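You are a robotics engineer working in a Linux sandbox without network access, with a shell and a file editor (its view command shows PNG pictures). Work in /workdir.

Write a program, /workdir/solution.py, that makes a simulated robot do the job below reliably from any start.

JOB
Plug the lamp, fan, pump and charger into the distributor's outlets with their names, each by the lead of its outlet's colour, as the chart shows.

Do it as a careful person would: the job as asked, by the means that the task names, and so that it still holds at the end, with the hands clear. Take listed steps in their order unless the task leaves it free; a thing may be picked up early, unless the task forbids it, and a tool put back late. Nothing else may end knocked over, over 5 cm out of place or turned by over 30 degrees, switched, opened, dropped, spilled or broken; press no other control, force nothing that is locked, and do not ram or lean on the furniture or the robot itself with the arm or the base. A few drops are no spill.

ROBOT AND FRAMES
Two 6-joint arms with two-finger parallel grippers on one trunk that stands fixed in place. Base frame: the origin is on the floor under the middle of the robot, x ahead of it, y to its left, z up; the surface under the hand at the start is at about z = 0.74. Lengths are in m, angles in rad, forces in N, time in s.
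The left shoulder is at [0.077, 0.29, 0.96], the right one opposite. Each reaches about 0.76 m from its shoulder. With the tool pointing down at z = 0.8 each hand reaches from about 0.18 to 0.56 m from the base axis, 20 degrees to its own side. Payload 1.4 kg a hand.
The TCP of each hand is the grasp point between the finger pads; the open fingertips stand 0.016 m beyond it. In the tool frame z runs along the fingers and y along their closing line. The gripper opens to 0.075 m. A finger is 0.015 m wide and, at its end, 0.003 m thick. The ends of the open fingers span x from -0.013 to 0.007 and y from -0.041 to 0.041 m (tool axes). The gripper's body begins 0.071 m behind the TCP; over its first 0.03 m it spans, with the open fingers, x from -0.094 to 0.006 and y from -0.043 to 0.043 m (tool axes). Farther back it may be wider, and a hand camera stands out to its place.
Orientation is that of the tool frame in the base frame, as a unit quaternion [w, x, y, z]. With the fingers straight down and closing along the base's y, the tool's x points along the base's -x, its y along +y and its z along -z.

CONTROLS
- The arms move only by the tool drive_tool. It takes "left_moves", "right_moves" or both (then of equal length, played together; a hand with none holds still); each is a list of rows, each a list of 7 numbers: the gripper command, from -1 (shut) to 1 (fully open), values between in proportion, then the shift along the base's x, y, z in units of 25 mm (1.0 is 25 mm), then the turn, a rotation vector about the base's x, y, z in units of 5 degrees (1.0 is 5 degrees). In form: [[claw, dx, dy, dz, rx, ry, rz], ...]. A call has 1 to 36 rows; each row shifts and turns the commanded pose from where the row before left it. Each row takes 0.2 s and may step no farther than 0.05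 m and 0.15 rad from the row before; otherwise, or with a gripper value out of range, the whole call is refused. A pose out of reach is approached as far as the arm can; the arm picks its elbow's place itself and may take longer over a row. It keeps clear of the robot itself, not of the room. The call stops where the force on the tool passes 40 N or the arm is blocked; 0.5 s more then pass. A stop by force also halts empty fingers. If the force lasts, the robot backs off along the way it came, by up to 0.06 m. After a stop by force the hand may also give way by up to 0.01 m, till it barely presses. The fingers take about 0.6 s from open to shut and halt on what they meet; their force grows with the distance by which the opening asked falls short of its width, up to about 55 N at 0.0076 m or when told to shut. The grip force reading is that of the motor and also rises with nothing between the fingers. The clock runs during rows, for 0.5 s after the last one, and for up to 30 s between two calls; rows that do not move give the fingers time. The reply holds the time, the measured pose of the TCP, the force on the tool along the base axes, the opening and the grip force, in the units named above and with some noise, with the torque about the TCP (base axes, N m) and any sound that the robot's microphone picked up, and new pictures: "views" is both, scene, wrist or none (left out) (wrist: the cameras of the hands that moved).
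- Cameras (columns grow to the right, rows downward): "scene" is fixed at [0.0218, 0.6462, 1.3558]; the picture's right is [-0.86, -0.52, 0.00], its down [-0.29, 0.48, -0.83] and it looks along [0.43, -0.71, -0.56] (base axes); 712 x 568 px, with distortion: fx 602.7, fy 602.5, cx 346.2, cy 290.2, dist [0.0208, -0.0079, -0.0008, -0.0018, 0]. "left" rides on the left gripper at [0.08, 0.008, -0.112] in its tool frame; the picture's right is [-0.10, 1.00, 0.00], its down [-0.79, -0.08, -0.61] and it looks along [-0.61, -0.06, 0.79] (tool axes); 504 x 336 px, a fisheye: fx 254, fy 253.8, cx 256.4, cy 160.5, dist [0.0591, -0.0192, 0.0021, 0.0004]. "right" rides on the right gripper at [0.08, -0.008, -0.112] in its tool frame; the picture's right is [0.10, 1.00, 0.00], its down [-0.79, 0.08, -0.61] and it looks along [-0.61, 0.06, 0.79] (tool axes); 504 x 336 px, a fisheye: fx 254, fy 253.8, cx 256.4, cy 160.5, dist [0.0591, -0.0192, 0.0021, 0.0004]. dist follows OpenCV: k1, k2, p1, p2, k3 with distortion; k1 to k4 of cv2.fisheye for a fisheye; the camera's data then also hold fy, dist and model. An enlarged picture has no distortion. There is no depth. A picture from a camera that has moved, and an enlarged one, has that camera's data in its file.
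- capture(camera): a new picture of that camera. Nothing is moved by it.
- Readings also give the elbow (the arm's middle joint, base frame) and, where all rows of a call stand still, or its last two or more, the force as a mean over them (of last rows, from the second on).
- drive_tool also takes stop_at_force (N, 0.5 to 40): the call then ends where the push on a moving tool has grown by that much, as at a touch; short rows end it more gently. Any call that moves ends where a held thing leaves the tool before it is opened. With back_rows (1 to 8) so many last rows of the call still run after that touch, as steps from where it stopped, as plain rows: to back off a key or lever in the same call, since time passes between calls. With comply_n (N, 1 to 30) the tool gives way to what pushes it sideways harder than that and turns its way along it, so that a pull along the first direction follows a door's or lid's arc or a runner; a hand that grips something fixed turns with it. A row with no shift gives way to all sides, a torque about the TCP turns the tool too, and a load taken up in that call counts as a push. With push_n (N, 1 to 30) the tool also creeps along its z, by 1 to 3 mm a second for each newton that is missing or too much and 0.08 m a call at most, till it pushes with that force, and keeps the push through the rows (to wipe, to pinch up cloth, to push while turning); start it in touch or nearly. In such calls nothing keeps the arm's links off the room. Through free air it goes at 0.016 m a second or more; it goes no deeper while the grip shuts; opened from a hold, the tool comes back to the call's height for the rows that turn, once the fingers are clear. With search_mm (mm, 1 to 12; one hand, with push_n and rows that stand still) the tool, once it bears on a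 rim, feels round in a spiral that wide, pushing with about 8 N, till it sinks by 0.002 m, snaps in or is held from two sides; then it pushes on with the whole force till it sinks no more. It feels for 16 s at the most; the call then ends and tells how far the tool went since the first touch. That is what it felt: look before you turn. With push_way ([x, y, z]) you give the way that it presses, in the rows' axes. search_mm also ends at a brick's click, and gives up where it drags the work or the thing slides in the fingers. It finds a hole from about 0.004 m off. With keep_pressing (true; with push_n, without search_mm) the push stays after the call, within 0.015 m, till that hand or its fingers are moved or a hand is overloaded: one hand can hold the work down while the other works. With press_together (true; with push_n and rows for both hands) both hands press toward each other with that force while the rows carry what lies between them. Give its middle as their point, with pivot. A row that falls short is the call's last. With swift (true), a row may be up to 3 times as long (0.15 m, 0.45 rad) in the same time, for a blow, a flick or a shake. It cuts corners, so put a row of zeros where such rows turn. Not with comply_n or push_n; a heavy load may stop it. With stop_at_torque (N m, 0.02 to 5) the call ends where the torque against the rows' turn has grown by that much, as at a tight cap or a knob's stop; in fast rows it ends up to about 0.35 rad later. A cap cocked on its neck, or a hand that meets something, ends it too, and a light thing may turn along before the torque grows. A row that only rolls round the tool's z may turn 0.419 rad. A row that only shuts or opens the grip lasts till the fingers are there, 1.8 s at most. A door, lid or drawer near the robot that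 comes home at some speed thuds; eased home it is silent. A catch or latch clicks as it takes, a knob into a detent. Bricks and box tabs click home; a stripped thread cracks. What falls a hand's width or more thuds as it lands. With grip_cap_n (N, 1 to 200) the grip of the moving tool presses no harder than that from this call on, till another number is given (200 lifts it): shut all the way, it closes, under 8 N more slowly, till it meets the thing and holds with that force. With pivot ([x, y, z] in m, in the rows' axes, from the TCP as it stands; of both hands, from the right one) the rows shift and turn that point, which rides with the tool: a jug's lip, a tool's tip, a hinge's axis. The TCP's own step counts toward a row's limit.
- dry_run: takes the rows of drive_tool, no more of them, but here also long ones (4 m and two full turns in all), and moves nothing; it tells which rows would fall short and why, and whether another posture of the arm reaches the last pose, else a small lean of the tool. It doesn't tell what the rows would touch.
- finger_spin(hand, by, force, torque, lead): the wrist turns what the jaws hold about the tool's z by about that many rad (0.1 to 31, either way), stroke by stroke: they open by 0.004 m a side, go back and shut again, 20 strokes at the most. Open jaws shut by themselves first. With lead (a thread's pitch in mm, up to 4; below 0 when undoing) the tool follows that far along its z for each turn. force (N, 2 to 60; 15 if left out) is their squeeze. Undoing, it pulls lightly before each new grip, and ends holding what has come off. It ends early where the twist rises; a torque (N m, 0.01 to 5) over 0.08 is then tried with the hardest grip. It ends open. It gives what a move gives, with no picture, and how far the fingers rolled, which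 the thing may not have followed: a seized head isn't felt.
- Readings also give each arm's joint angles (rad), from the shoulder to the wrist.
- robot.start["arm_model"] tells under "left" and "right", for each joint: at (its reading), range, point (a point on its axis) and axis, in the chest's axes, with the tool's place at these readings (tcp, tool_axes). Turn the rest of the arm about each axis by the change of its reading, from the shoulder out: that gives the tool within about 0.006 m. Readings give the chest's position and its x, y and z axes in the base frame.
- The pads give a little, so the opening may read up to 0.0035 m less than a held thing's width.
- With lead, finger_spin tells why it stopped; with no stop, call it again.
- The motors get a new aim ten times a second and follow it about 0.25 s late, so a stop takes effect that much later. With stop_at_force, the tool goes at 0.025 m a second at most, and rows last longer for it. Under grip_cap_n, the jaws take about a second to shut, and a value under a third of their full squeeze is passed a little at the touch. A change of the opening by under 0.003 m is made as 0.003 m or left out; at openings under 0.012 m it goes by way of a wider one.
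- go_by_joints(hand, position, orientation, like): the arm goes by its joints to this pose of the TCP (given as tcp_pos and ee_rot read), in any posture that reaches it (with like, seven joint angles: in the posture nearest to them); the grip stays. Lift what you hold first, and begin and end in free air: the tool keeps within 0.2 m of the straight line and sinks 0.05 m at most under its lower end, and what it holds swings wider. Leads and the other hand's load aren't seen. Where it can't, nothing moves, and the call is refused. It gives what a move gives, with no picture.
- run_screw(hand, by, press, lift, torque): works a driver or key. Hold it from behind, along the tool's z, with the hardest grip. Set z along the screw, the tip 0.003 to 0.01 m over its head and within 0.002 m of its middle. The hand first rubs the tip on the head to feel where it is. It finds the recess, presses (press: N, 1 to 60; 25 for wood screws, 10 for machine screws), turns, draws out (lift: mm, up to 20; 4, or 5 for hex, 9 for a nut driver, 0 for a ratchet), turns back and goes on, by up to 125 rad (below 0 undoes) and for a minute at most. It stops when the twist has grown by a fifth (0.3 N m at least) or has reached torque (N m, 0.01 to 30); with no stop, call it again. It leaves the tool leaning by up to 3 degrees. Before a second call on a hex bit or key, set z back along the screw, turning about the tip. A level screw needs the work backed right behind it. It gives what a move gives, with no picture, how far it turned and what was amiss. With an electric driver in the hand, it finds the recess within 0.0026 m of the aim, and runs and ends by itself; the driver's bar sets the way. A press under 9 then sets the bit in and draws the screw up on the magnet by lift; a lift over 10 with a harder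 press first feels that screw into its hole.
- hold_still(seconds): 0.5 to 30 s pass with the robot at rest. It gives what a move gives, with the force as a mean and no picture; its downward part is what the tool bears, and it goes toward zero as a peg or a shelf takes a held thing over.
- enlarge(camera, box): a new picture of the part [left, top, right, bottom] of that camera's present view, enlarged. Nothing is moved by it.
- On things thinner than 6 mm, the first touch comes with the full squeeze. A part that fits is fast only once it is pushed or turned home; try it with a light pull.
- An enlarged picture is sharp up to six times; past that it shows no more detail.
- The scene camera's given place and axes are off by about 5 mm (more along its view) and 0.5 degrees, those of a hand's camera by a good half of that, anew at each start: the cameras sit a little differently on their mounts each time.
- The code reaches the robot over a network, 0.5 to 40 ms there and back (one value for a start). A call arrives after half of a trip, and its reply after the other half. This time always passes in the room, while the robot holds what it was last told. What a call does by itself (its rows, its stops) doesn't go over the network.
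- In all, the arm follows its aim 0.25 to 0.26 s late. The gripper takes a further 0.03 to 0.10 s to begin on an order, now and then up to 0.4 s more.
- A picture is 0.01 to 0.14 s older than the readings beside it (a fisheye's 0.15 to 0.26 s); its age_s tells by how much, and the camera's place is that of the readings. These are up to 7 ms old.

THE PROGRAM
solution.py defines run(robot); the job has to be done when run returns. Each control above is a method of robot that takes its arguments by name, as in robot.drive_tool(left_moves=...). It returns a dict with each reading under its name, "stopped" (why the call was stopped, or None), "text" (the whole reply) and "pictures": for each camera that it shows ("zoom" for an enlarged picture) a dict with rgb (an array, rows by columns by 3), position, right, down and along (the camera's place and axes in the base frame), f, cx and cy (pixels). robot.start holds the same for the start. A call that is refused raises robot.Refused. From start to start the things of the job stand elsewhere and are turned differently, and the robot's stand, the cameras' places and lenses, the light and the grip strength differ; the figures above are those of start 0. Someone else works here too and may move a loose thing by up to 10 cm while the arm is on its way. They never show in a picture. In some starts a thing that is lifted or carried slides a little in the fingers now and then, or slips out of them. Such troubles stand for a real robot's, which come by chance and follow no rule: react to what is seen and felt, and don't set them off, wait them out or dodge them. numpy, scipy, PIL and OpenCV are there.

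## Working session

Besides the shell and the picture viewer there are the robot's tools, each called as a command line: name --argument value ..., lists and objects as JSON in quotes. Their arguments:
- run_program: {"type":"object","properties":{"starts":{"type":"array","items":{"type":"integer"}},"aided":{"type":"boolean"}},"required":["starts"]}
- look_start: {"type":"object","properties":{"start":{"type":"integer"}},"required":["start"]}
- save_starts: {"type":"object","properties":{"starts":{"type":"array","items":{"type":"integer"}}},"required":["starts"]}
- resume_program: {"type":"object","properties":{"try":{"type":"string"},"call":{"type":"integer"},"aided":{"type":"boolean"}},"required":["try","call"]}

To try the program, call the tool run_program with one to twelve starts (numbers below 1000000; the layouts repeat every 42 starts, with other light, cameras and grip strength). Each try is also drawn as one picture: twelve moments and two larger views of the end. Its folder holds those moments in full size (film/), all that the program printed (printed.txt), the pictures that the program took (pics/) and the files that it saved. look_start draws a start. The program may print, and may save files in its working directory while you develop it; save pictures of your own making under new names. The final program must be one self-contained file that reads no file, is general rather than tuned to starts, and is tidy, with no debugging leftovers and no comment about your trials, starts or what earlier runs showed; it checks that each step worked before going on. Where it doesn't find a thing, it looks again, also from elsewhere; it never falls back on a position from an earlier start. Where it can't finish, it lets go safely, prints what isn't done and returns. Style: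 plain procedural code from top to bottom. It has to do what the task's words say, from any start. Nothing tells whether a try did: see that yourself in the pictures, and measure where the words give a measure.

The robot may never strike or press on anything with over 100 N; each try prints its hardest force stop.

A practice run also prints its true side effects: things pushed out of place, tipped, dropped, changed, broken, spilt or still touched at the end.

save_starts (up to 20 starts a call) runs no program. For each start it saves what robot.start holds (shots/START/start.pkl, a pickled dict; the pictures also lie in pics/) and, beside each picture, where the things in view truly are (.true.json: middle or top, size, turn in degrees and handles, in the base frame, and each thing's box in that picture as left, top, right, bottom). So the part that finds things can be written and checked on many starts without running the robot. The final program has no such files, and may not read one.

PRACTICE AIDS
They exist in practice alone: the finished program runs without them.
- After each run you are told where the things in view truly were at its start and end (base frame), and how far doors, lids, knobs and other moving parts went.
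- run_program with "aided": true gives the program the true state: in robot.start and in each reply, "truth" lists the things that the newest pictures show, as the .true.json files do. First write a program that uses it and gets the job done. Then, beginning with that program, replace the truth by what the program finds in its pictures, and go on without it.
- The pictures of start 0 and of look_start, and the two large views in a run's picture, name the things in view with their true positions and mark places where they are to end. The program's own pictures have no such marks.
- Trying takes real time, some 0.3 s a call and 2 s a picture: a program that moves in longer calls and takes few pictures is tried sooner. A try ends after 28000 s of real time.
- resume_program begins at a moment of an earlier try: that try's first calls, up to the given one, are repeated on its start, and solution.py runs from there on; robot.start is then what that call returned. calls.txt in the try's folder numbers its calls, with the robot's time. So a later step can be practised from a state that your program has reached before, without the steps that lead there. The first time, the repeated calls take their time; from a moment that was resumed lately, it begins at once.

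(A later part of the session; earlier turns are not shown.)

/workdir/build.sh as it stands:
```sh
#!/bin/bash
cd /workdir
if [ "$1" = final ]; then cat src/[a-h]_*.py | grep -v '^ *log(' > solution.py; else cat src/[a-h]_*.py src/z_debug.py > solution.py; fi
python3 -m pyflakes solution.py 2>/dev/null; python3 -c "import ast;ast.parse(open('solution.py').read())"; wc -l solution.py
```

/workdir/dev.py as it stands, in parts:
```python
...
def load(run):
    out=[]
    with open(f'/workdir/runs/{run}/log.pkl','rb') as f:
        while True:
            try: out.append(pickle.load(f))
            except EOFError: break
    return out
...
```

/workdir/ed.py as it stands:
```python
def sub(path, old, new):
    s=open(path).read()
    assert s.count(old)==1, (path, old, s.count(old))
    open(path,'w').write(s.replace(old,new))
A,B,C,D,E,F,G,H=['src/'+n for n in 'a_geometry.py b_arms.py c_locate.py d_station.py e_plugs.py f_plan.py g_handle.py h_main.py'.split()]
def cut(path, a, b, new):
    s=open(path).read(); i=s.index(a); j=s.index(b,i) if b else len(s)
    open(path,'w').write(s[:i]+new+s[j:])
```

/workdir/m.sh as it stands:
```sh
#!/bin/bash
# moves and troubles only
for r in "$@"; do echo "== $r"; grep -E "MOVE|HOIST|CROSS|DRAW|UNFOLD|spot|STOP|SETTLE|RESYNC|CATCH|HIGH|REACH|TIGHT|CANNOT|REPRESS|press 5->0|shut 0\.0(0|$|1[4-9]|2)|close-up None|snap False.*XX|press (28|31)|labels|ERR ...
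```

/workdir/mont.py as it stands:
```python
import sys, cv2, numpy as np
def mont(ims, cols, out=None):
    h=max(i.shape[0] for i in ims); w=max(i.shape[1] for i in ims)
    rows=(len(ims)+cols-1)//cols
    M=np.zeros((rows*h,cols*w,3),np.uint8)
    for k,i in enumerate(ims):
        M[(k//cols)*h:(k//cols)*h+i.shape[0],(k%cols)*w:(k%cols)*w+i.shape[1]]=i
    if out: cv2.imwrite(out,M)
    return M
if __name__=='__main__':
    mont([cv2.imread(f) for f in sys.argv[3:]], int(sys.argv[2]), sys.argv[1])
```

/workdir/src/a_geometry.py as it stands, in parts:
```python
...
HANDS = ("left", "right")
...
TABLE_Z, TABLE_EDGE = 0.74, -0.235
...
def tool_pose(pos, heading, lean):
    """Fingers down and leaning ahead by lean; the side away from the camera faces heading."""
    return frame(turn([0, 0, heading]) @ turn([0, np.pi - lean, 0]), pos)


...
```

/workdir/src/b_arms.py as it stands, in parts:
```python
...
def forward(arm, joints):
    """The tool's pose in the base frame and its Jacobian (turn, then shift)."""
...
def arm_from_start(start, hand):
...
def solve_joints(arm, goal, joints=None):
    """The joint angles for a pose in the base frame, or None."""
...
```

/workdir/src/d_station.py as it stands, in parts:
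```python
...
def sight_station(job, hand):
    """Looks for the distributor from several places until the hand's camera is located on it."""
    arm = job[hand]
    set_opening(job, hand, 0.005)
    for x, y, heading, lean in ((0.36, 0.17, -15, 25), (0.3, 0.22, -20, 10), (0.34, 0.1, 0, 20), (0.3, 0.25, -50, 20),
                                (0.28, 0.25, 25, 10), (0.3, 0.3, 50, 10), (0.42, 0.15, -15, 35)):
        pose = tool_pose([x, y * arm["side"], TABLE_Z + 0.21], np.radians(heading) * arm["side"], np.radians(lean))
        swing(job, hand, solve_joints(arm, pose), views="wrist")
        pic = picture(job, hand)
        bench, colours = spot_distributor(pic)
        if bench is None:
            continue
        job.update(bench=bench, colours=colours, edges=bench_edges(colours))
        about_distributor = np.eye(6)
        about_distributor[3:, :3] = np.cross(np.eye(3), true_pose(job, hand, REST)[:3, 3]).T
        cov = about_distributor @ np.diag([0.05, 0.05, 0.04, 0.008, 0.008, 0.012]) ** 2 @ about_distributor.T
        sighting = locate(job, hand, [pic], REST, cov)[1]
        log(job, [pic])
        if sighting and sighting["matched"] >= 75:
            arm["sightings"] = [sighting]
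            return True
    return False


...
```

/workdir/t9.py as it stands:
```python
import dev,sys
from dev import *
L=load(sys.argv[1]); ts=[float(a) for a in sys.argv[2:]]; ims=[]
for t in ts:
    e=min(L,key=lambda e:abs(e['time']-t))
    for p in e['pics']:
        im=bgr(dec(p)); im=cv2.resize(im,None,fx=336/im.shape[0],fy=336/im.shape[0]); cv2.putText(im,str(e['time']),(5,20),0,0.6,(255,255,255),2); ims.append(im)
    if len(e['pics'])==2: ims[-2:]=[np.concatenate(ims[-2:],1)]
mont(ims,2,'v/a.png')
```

run_program --starts '[22,64]' --aided true

```text
start 22: the program ran to its end; ended at 1145 s after 650 calls; force stops 0; side effects: none; picture: runs/033_start22/film.png
truly, at the start (base frame, m): yellow lead middle [0.338, -0.278, 0.744]; yellow plug middle [0.246, -0.375, 0.747], turned 146.0 degrees; yellow plug middle [0.284, -0.398, 0.747], turned 148.0 degrees; green lead middle [0.445, -0.234, 0.744]; green plug middle [0.525, -0.131, 0.747], turned -44.0 degrees; green plug middle [0.557, -0.161, 0.747], turned -47.0 degrees; blue lead middle [0.465, -0.046, 0.743]; blue plug middle [0.59, -0.002, 0.747], turned -80.0 degrees; blue plug middle [0.598, -0.046, 0.747], turned -80.0 degrees; red lead middle [0.238, -0.439, 0.743]; red plug middle [0.122, -0.504, 0.747], turned 129.0 degrees; red plug middle [0.15, -0.539, 0.747], turned 129.0 degrees
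truly, at the end (base frame, m): yellow lead middle [0.453, -0.15, 0.777]; yellow plug middle [0.451, -0.282, 0.777], turned 45.0 degrees; yellow plug middle [0.614, -0.119, 0.776], turned 45.0 degrees; green lead middle [0.375, -0.218, 0.765]; green plug middle [0.529, -0.204, 0.776], turned 46.0 degrees; green plug middle [0.367, -0.367, 0.776], turned 70.0 degrees; blue lead middle [0.269, -0.292, 0.762]; blue plug middle [0.423, -0.31, 0.777], turned -135.0 degrees; blue plug middle [0.289, -0.444, 0.776], turned -136.0 degrees; red lead middle [0.222, -0.355, 0.762]; red plug middle [0.395, -0.338, 0.776], turned 45.0 degrees; red plug middle [0.204, -0.529, 0.776], turned -135.0 degrees

start 64: the program ran to its end; ended at 40 s after 9 calls; force stops 0; side effects: none; picture: runs/033_start64/film.png
truly, at the start (base frame, m): yellow lead middle [0.338, -0.278, 0.744]; yellow plug middle [0.246, -0.375, 0.747], turned 146.0 degrees; yellow plug middle [0.284, -0.398, 0.747], turned 148.0 degrees; green lead middle [0.445, -0.234, 0.744]; green plug middle [0.525, -0.131, 0.747], turned -44.0 degrees; green plug middle [0.557, -0.161, 0.747], turned -47.0 degrees; blue lead middle [0.465, -0.046, 0.743]; blue plug middle [0.59, -0.002, 0.747], turned -80.0 degrees; blue plug middle [0.598, -0.046, 0.747], turned -80.0 degrees; red lead middle [0.238, -0.439, 0.743]; red plug middle [0.122, -0.504, 0.747], turned 129.0 degrees; red plug middle [0.15, -0.539, 0.747], turned 129.0 degrees
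truly, at the end (base frame, m): yellow lead middle [0.338, -0.278, 0.744]; yellow plug middle [0.246, -0.375, 0.747], turned 146.0 degrees; yellow plug middle [0.284, -0.398, 0.747], turned 148.0 degrees; green lead middle [0.445, -0.234, 0.744]; green plug middle [0.525, -0.131, 0.747], turned -44.0 degrees; green plug middle [0.557, -0.161, 0.747], turned -47.0 degrees; blue lead middle [0.465, -0.046, 0.743]; blue plug middle [0.59, -0.002, 0.747], turned -80.0 degrees; blue plug middle [0.598, -0.046, 0.747], turned -80.0 degrees; red lead middle [0.238, -0.439, 0.743]; red plug middle [0.122, -0.504, 0.747], turned 129.0 degrees; red plug middle [0.15, -0.539, 0.747], turned 129.0 degrees
Not done: the distributor and the labels could not be made out, so nothing is plugged in.
```

```bash
cd /workdir && cat runs/033_start64/log.txt | cut -c1-160; head -12 runs/033_start22/log.txt | cut -c1-160; ./m.sh 033_start22 | cut -c1-130 | sed -n '3,60p'; rm -f v/*.png; python3 - <<'EOF'
import glob,cv2
from mont import mont
fs=sorted(glob.glob('runs/033_start64/pics/*left.png'))
mont([cv2.imread(f) for f in fs],3,'v/a.png'); print(fs)
EOF
```

```text
   4.5    locate left n=[57, 52] err=[-0.7 -0.9 -0.8] [  0.9  10.3 -10.4] new=[-0.7 -0.9 -0.8] [  0.9  10.3 -10.4] m2=0
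   9.1    locate left n=[55, 54] err=[-0.3 -1.  -0.8] [ -1.9   5.1 -10.6] new=[-0.3 -1.  -0.8] [ -1.9   5.1 -10.6] m2=0
  14.2    locate left n=[58, 55] err=[ 2.2 -3.2  0. ] [-23.6  -2.2 -10.4] new=[ 2.2 -3.2  0. ] [-23.6  -2.2 -10.4] m2=5
  20.1    locate left n=[43, 51] err=[-1.4 -0.6  0.2] [ -5.7   1.5 -19.3] new=[-1.4 -0.6  0.2] [ -5.7   1.5 -19.3] m2=1
  35.0    locate left n=[21, 16] err=[0. 0. 0.] [0. 0. 0.] new=[0. 0. 0.] [0. 0. 0.] m2=0
   3.9    locate left n=[83, 82] err=[-0.9 -0.8 -1.3] [-0.4 16.  -8.5] new=[-0.9 -0.8 -1.3] [-0.4 16.  -8.5] m2=1
  12.2    locate right n=[97, 100] err=[1.9 1.5 3.3] [  2.3 -14.9   8. ] new=[1.9 1.5 3.3] [  2.3 -14.9   8. ] m2=3
  12.2 bench [ 0.422 -0.335  0.74 ] yaw -43.0 colours [0, 1, 2, 3]
  18.1    locate right n=[51, 148] err=[ 1.2 -2.1  0.6] [13.3  0.7 -0.5] new=[-0.4 -0.8  0.4] [10.7 -1.7 -5.1] m2=6
  18.1    locate right n=[30, 211] err=[ 1.6 -2.4  0.9] [13.7 -0.5 -2. ] new=[-0.  -1.1  0.7] [11.1 -2.9 -6.5] m2=7
  21.6    locate right n=[187, 184] err=[ 2.4 -0.8  0.6] [4.6 4.3 0. ] new=[-0.2 -0.3 -0. ] [1.4 0.8 0.3] m2=1
  21.6    locate right n=[361, 362] err=[ 2.5 -1.6  0.7] [ 2.8  3.6 -1.3] new=[-0.2 -1.2  0. ] [-0.4  0.  -1. ] m2=2
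  24.8    locate right n=[151, 149] err=[ 2.5 -0.3  0.6] [-5.4  3.5 -0.3] new=[-0.2  0.  -0.1] [-0.9 -0.3  0.2] m2=0
  24.8    locate right n=[232, 230] err=[ 2.4 -0.5  0.7] [-5.9  3.6 -1.1] new=[-0.3 -0.2 -0. ] [-1.4 -0.1 -0.6] m2=1
  24.8 labels (0, 2, 3, 1) margin 0.89 [[0.97, 0.22, 0.56, 0.4], [0.5, 0.26, 0.98, 0.45], [0.3, 0.2, 0.41, 0.94], [0.26, 0.97, 0.33, 0.33]]
  28.9 TIGHT [(-0.17, 'r', 0.55, -0.55), (-0.29, 'r', 0.35, 0.4), (-0.17, 'r', 0.55, -0.7), (-0.29, 'r', 0.35, 0.55)]
  35.5    locate left n=[161, 158] err=[ 0.1 -0.2  1.8] [ 2.8 -3.   0.7] new=[0.6 0.3 0.9] [-1.1  0.3  1.3] m2=2
 28.9 TIGHT [(-0.17, 'r', 0.55, -0.55), (-0.29, 'r', 0.35, 0.4), (-0.17, 'r', 0.55, -0.7), (-0.29, 'r', 0.35, 0.55)]
 42.1 CROSS yellow/green CROSS green/yellow
 42.1 right red (-47,-335,6.6 h-94) -> -0.29 [0.0, 0.35, 0.0, -0.008] roll 0.7 c1.62
 75.7 HOIST none
 75.7 HOIST [-0.1 0.07 0.52] 0.8 0
 138.0 right red (-147,-55,11 h80) -> -0.02 [0.4, ] c0.89
 152.9 right red (-146,-52,8.4 h73) -> -0.02 [0.4, 0.45, 0.3, -0.008] c4.02
 182.6 DRAW OUT -0.17 0.32 0.6
 212.9 CROSS yellow/green
 212.9 right yellow (-95,-150,6.3 h-78) -> 0.06 [0.0, 0.35, 0.0, -0.008] c2.09
 234.8 HOIST [-0.1 -0.151 0.52 ] 0.8 0
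 241.1 HOIST [-0.1 0.35 0.52] 1.4 0
 308.8 right yellow (-148,329,8.4 h63) -> 0.29 roll 0.4 c1.07
 332.8 DRAW OUT -0.17 0.32 0.6
 359.5 press 28.0->4.0 depth 9.5 F [-3.0, 1.8, 0.3] snap True
 364.3 REPRESS
 387.2 right green (-71,101,5.8 h65) -> -0.06 c0.10
 419.1 CATCH UP right [-0.062 0.14 0.003 -0.032 -0.013 -0.012] []
 421.9 REACH right hand out of reach, approached as far as the arm can: row 5 (row 5: the arm would meet the robot's body; short b
 422.6 REACH right hand out of reach, approached as far as the arm can: row 1 (row 1: the arm would meet the robot's body; short b
 422.6 SETTLE failed 2 [-14.2 -3.4 -11.1]
 423.3 REACH right hand out of reach, approached as far as the arm can: row 1 (row 1: the arm would meet the robot's body; short b
 424.4 spot (-80,-90,7.0 h-22)
 424.4 RESYNC right [-0.005 0.019 0.005 -0.024 0.02 0.002]
 426.9 CATCH UP right [-0.006 -0.297 -0.044 0.071 0.023 0.009] []
 435.8 RESYNC right [-0.009 -0.306 -0.042 0.071 0.024 0.012]
 438.0 right green (-85,-83,7.7 h-29) -> -0.06 [0.0, 0.55, 0.0, -0.008] c1.25
 460.2 shut 0.0182
 484.6 right green (-139,97,6.4 h81) -> 0.17 c0.30
 558.8 right green (-64,-95,7.4 h-65) -> -0.06 [0.0, 0.35, 0.0, -0.008] c3.06
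 583.6 DRAW OUT -0.17 0.32 0.6
 633.0 right blue (-76,331,5.8 h52) -> -0.17 [0.0, 0.55, 0.0, -0.008] roll -0.85 c2.52
 657.9 HOIST none
 657.9 HOIST [-0.1 0.19 0.47] 1.1 0.5
 666.7 REACH right hand out of reach, approached as far as the arm can: row 8 (row 8: joint 4 at its end (1 is at the shoulder); s
 666.7 CATCH UP right [-0.015 0.811 -0.411 -0.17 -0.202 -0.338] ['right hand out of reach, approached as far as the arm can: row 8
 673.3 REACH right hand out of reach, approached as far as the arm can: row 4 (row 4: the arm would meet the robot's body; short b
 712.8 right blue (-114,126,11 h99) -> 0.02 c0.14
 757.0 press 5->0 depth 7.1 F [-2.1, 0.3, 0.3] snap False
 784.1 REPRESS
 844.3 right yellow (-48,110,7.4 h16) -> 0.06 c0.85
 869.4 HOIST [-0.1 0.11 0.52] 0.8 0
 875.8 HOIST [-0.1 0.35 0.52] 1.4 0
 888.3 CANNOT insert False
 891.5 spot (-110,270,7.0 h0)
 920.0 right yellow (-115,231,7.6 h16) -> 0.06 [0.0, 0.55, 0.0, -0.008] c1.36
 943.9 CANNOT insert False
 948.2 spot (-140,180,7.0 h0)
 976.9 right yellow (-101,206,7.0 h12) -> 0.29 roll 0.4 c1.13
1044.4 right yellow (-136,192,7.0 h-5) -> 0.06 [0.0, 0.35, 0.0, -0.008] c0.86
1097.6 REPRESS
['runs/033_start64/pics/000_left.png', 'runs/033_start64/pics/002_left.png', 'runs/033_start64/pics/003_left.png', 'runs/033_start64/pics/005_left.png', 'runs/033_start64/pics/007_left.png', 'runs/033_start64/pics/009_left.png', 'runs/033_start64/pics/011_left.png', 'runs/033_start64/pics/012_left.png']
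```

View /workdir/v/a.png

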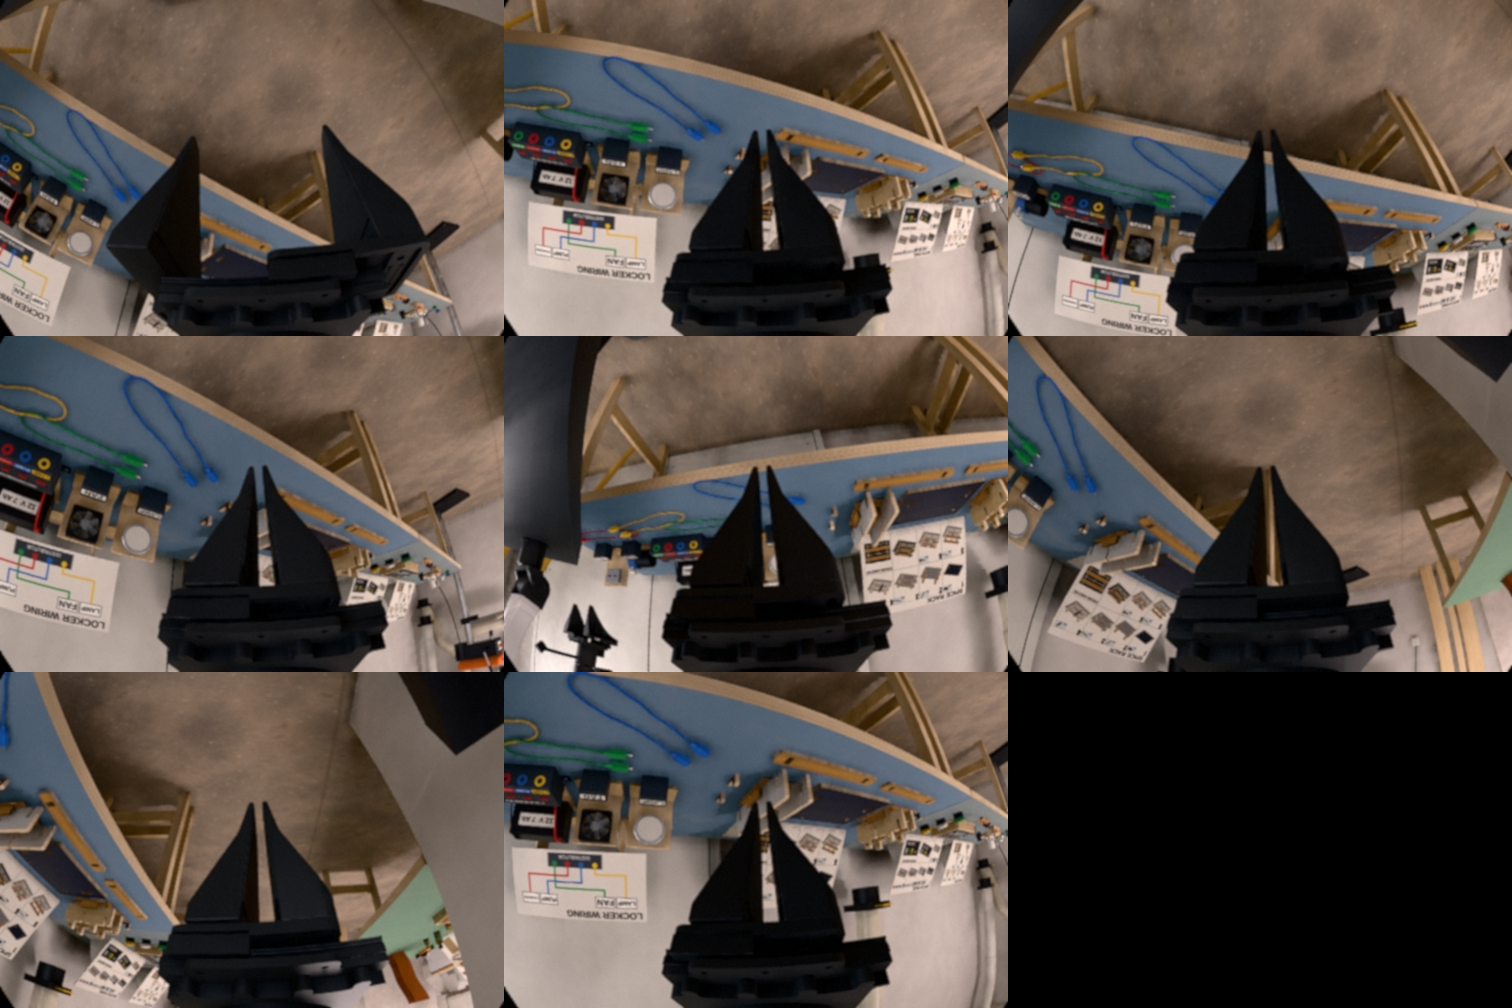

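```bash
cd /workdir && python3 - <<'EOF'
from ed import *
sub(D, '''    for x, y, heading, lean in ((0.36, 0.17, -15, 25), (0.3, 0.22, -20, 10), (0.34, 0.1, 0, 20), (0.3, 0.25, -50, 20),
                                (0.28, 0.25, 25, 10), (0.3, 0.3, 50, 10), (0.42, 0.15, -15, 35)):''', '''    for x, y, heading, lean in ((0.36, 0.17, -15, 25), (0.3, 0.22, -20, 10), (0.4, -0.08, -40, 10), (0.34, 0.1, 0, 20),
                                (0.3, 0.25, -50, 20), (0.28, 0.25, 25, 10), (0.3, 0.3, 50, 10), (0.42, 0.15, -15, 35)):''')
EOF
python3 - <<'EOF'
from dev import *
for s in range(42):
    st=pickle.load(open(f'/workdir/shots/{s}/start.pkl','rb'))
    for h in HANDS:
        arm=arm_from_start(st,h)
        for x,y,heading,lean in ((0.36, 0.17, -15, 25), (0.3, 0.22, -20, 10), (0.4, -0.08, -40, 10), (0.34, 0.1, 0, 20),(0.3, 0.25, -50, 20), (0.28, 0.25, 25, 10), (0.3, 0.3, 50, 10), (0.42, 0.15, -15, 35)):
            j=solve_joints(arm,tool_pose([x, y * arm["side"], TABLE_Z + 0.21], np.radians(heading) * arm["side"], np.radians(lean)))
            if j is None or (j<arm['range'][:,0]).any() or (j>arm['range'][:,1]).any(): print(s,h,x,y,j)
print('ok')
EOF
awk '($1>860 && $1<892) || ($1>936 && $1<945)' runs/033_start22/log.txt | grep -v "score" | cut -c1-190; rm -f v/*.png; python3 t9.py 033_start22 888.3 943.9
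```

```text
0 left 0.4 -0.08 None
0 right 0.4 -0.08 None
1 left 0.4 -0.08 None
1 right 0.4 -0.08 None
2 left 0.4 -0.08 None
2 right 0.4 -0.08 None
3 left 0.4 -0.08 None
3 right 0.4 -0.08 None
4 left 0.4 -0.08 None
4 right 0.4 -0.08 None
5 left 0.4 -0.08 None
5 right 0.4 -0.08 None
6 left 0.4 -0.08 None
6 right 0.4 -0.08 None
7 left 0.4 -0.08 None
7 right 0.4 -0.08 None
8 left 0.4 -0.08 None
8 right 0.4 -0.08 None
9 left 0.4 -0.08 None
9 right 0.4 -0.08 None
10 left 0.4 -0.08 None
10 right 0.4 -0.08 None
11 left 0.4 -0.08 None
11 right 0.4 -0.08 None
12 left 0.4 -0.08 None
12 right 0.4 -0.08 None
13 left 0.4 -0.08 None
13 right 0.4 -0.08 None
14 left 0.4 -0.08 None
14 right 0.4 -0.08 None
15 left 0.4 -0.08 None
15 right 0.4 -0.08 None
16 left 0.4 -0.08 None
16 right 0.4 -0.08 None
17 left 0.4 -0.08 None
17 right 0.4 -0.08 None
18 left 0.4 -0.08 None
18 right 0.4 -0.08 None
19 left 0.4 -0.08 None
19 right 0.4 -0.08 None
20 left 0.4 -0.08 None
20 right 0.4 -0.08 None
21 left 0.4 -0.08 None
21 right 0.4 -0.08 None
22 left 0.4 -0.08 None
22 right 0.4 -0.08 None
23 left 0.4 -0.08 None
23 right 0.4 -0.08 None
24 left 0.4 -0.08 None
24 right 0.4 -0.08 None
25 left 0.4 -0.08 None
25 right 0.4 -0.08 None
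26 left 0.4 -0.08 None
26 right 0.4 -0.08 None
27 left 0.4 -0.08 None
27 right 0.4 -0.08 None
28 left 0.4 -0.08 None
28 right 0.4 -0.08 None
29 left 0.4 -0.08 None
29 right 0.4 -0.08 None
30 left 0.4 -0.08 None
30 right 0.4 -0.08 None
31 left 0.4 -0.08 None
31 right 0.4 -0.08 None
32 left 0.4 -0.08 None
32 right 0.4 -0.08 None
33 left 0.4 -0.08 None
33 right 0.4 -0.08 None
34 left 0.4 -0.08 None
34 right 0.4 -0.08 None
35 left 0.4 -0.08 None
35 right 0.4 -0.08 None
36 left 0.4 -0.08 None
36 right 0.4 -0.08 None
37 left 0.4 -0.08 None
37 right 0.4 -0.08 None
38 left 0.4 -0.08 None
38 right 0.4 -0.08 None
39 left 0.4 -0.08 None
39 right 0.4 -0.08 None
40 left 0.4 -0.08 None
40 right 0.4 -0.08 None
41 left 0.4 -0.08 None
41 right 0.4 -0.08 None
ok
 866.2    down miss [-0.5 -0.2  0.5]
 867.7    shut 0.0129
 869.4    HOIST [-0.1   0.11  0.52] 0.8 0
 875.8    HOIST [-0.1   0.35  0.52] 1.4 0
 888.3    locate right n=[50, 54] err=[ 3.1 -0.6  0.8] [1.2 3.4 1.3] new=[ 0.3 -0.2  0.1] [0.4 0.6 0.9] m2=3
 888.3    locate right n=[72, 70] err=[ 2.8 -0.4  0.9] [1.6 2.5 0.4] new=[-0.1 -0.   0.2] [ 0.8 -0.3  0. ] m2=1
 888.3    held (-83.4,60.5,35.3 h0.4 p14.5) share 0.75 change [ -0.1 -14.5   0.1  -3.4   0.2  -0.4] TRUE [0.403, -0.233, 0.775] yaw -135.0 tilt 106
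 888.3    CANNOT insert False
 891.5    spot (-110.0,270.0,7.0 h0.0 p0.0)
 936.6    down miss [-0.5 -1.3 -2.6]
 938.1    shut 0.0128
 943.9    locate right n=[84, 82] err=[ 2.9 -0.5  0.9] [1.3 2.7 0.9] new=[ 0.1 -0.1  0.1] [-0.   0.3  0.4] m2=1
 943.9    locate right n=[108, 105] err=[ 2.7 -0.4  1. ] [1.4 2.6 0.4] new=[-0.1  0.   0.1] [ 0.   0.1 -0.1] m2=0
 943.9    held (-79.3,60.6,40.0 h-0.4 p15.3) share 0.81 change [ -1.4 -15.1  -0.8  -0.7  -0.6  -0.1] TRUE [0.404, -0.234, 0.782] yaw 118.0 tilt 102
 943.9    CANNOT insert False
```

View /workdir/v/a.png

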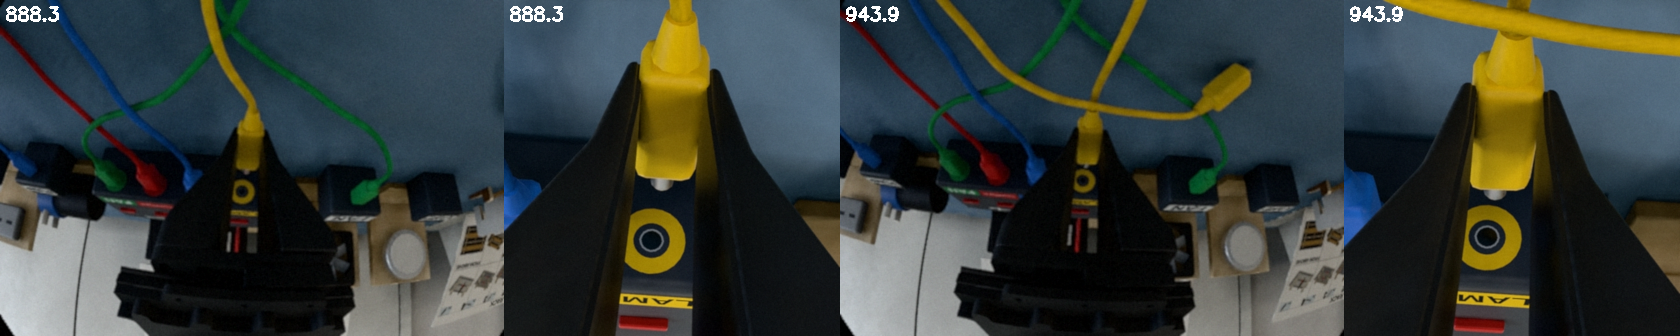

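```bash
cd /workdir && python3 - <<'EOF'
from dev import *
st=pickle.load(open(f'/workdir/shots/22/start.pkl','rb'))
arm=arm_from_start(st,'left')
for v in ((0.36,-0.03,-40,25),(0.38,-0.05,-40,25),(0.36,-0.05,-45,30),(0.34,-0.05,-45,20),(0.4,-0.08,-45,35),(0.4,-0.08,-40,10)):
    x,y,heading,lean=v
    j=solve_joints(arm,tool_pose([x, y * arm["side"], TABLE_Z + 0.21], np.radians(heading) * arm["side"], np.radians(lean)))
    print(v, None if j is None else (np.round(j,2), np.minimum(j-arm['range'][:,0],arm['range'][:,1]-j).min().round(2), np.linalg.svd(forward(arm, j)[1], compute_uv=False)[-1].round(3)))
EOF
```

```text
(0.36, -0.03, -40, 25) (array([0.84, 0.44, 1.42, 0.85, 1.63, 0.13]), np.float64(0.69), np.float64(0.112))
(0.38, -0.05, -40, 25) (array([0.84, 0.56, 1.24, 0.91, 1.63, 0.13]), np.float64(0.62), np.float64(0.097))
(0.36, -0.05, -45, 30) (array([0.87, 0.42, 1.47, 0.73, 1.61, 0.07]), np.float64(0.81), np.float64(0.117))
(0.34, -0.05, -45, 20) (array([0.9 , 0.54, 1.26, 1.  , 1.61, 0.11]), np.float64(0.53), np.float64(0.099))
(0.4, -0.08, -45, 35) (array([0.85, 0.54, 1.32, 0.67, 1.61, 0.05]), np.float64(0.87), np.float64(0.104))
(0.4, -0.08, -40, 10) None
```

```bash
cd /workdir && sed -i 's/(0.4, -0.08, -40, 10)/(0.34, -0.05, -45, 20)/' src/d_station.py && ./build.sh final && awk 'length>120{print length": "$0}' solution.py | wc -l; awk 'length>128{print length": "$0}' solution.py; cat > lint.py <<'EOF'
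import ast,re,collections
src=open('solution.py').read(); tree=ast.parse(src)
names=collections.Counter(n.id for n in ast.walk(tree) if isinstance(n,ast.Name) and isinstance(n.ctx,ast.Load))
for n in tree.body:
    if isinstance(n,ast.FunctionDef):
        if not names[n.name] and n.name!='run': print('unused function',n.name)
        loads={m.id for m in ast.walk(n) if isinstance(m,ast.Name) and isinstance(m.ctx,ast.Load)}
        stores={m.id for m in ast.walk(n) if isinstance(m,ast.Name) and isinstance(m.ctx,ast.Store)}|{a.arg for a in n.args.args}
        if stores-loads-{'_'}: print(n.name,'unused',stores-loads-{'_'})
    if isinstance(n,ast.Assign):
        for m in ast.walk(n):
            if isinstance(m,ast.Name) and isinstance(m.ctx,ast.Store) and not names[m.id]: print('unused const',m.id)
import builtins
defined={m.id for m in ast.walk(tree) if isinstance(m,ast.Name) and isinstance(m.ctx,ast.Store)}|{m.name for m in ast.walk(tree) if isinstance(m,(ast.FunctionDef,ast.ExceptHandler))}|{m.arg for m in ast.walk(tree) if isinstance(m,ast.arg)}|set(dir(builtins))|{'np','cv2','itertools','Rotation','linear_sum_assignment'}
print('undefined',set(names)-defined)
EOF
python3 lint.py
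```

```text
1734 solution.py
52
132:         again = [plug for plug in seen if plug["colour"] == close_up["colour"] and distance(plug["pose"], close_up["pose"]) < 0.012]
132:             found[hand, lean] = next((style for style in styles((0, 0.2, -0.2, 0.4, -0.4), [lean], (0, 0.3, -0.3), [USUAL["along"]])
136:     alongs = [x for x in (-0.032, -0.05) if any(colour_share(pic, plug["colour"], plug["pose"], x, 0.008, 0.008) > 0.3 for pic in pics)]
129:              for socket in job["sockets"] if socket["done"] and socket["colour"] == colour for move in unplug_moves(job, socket)]
132:         hoists = not (begun or leads_over(job, colour)) and (mate is None or barred(job, plug) or cramped(job, mate["pose"][:3, 3]))
131:     return ((1.5 if anchor is None else 3) * abs(spot[1, 3] - farthest_socket(job, plug)["y"]) + 0.4 * abs(heading_of(spot) - easy)
129:             spots.append((cost + 6 * clutter(views, spot, np.arange(-0.03, 0.031, 0.005), np.arange(-0.028, 0.03, 0.004)), spot))
134:     job["close_ups"] = [p for p in job["close_ups"] if distance(p["pose"], pose) > 0.012] + [seen] * bool(seen and "cord" not in seen)
134:     higher = ((swept > 0.001) + len(misses_at(job, plug["colour"], plug["pose"])) // 2) % 2 and not (by_lead(style) or "cord" in plug)
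129:         if np.linalg.norm(miss[3:]) > 0.0035 and not glide(job, hand, nudged(job[hand]["command"], share * miss), 0.008, rest=1):
129:     """Tells whether a lead that is plugged in lies across the socket's face, and if so marks its nearer end to be done again."""
undefined set()
```

```bash
cd /workdir && ./build.sh
```

```text
1809 solution.py
```

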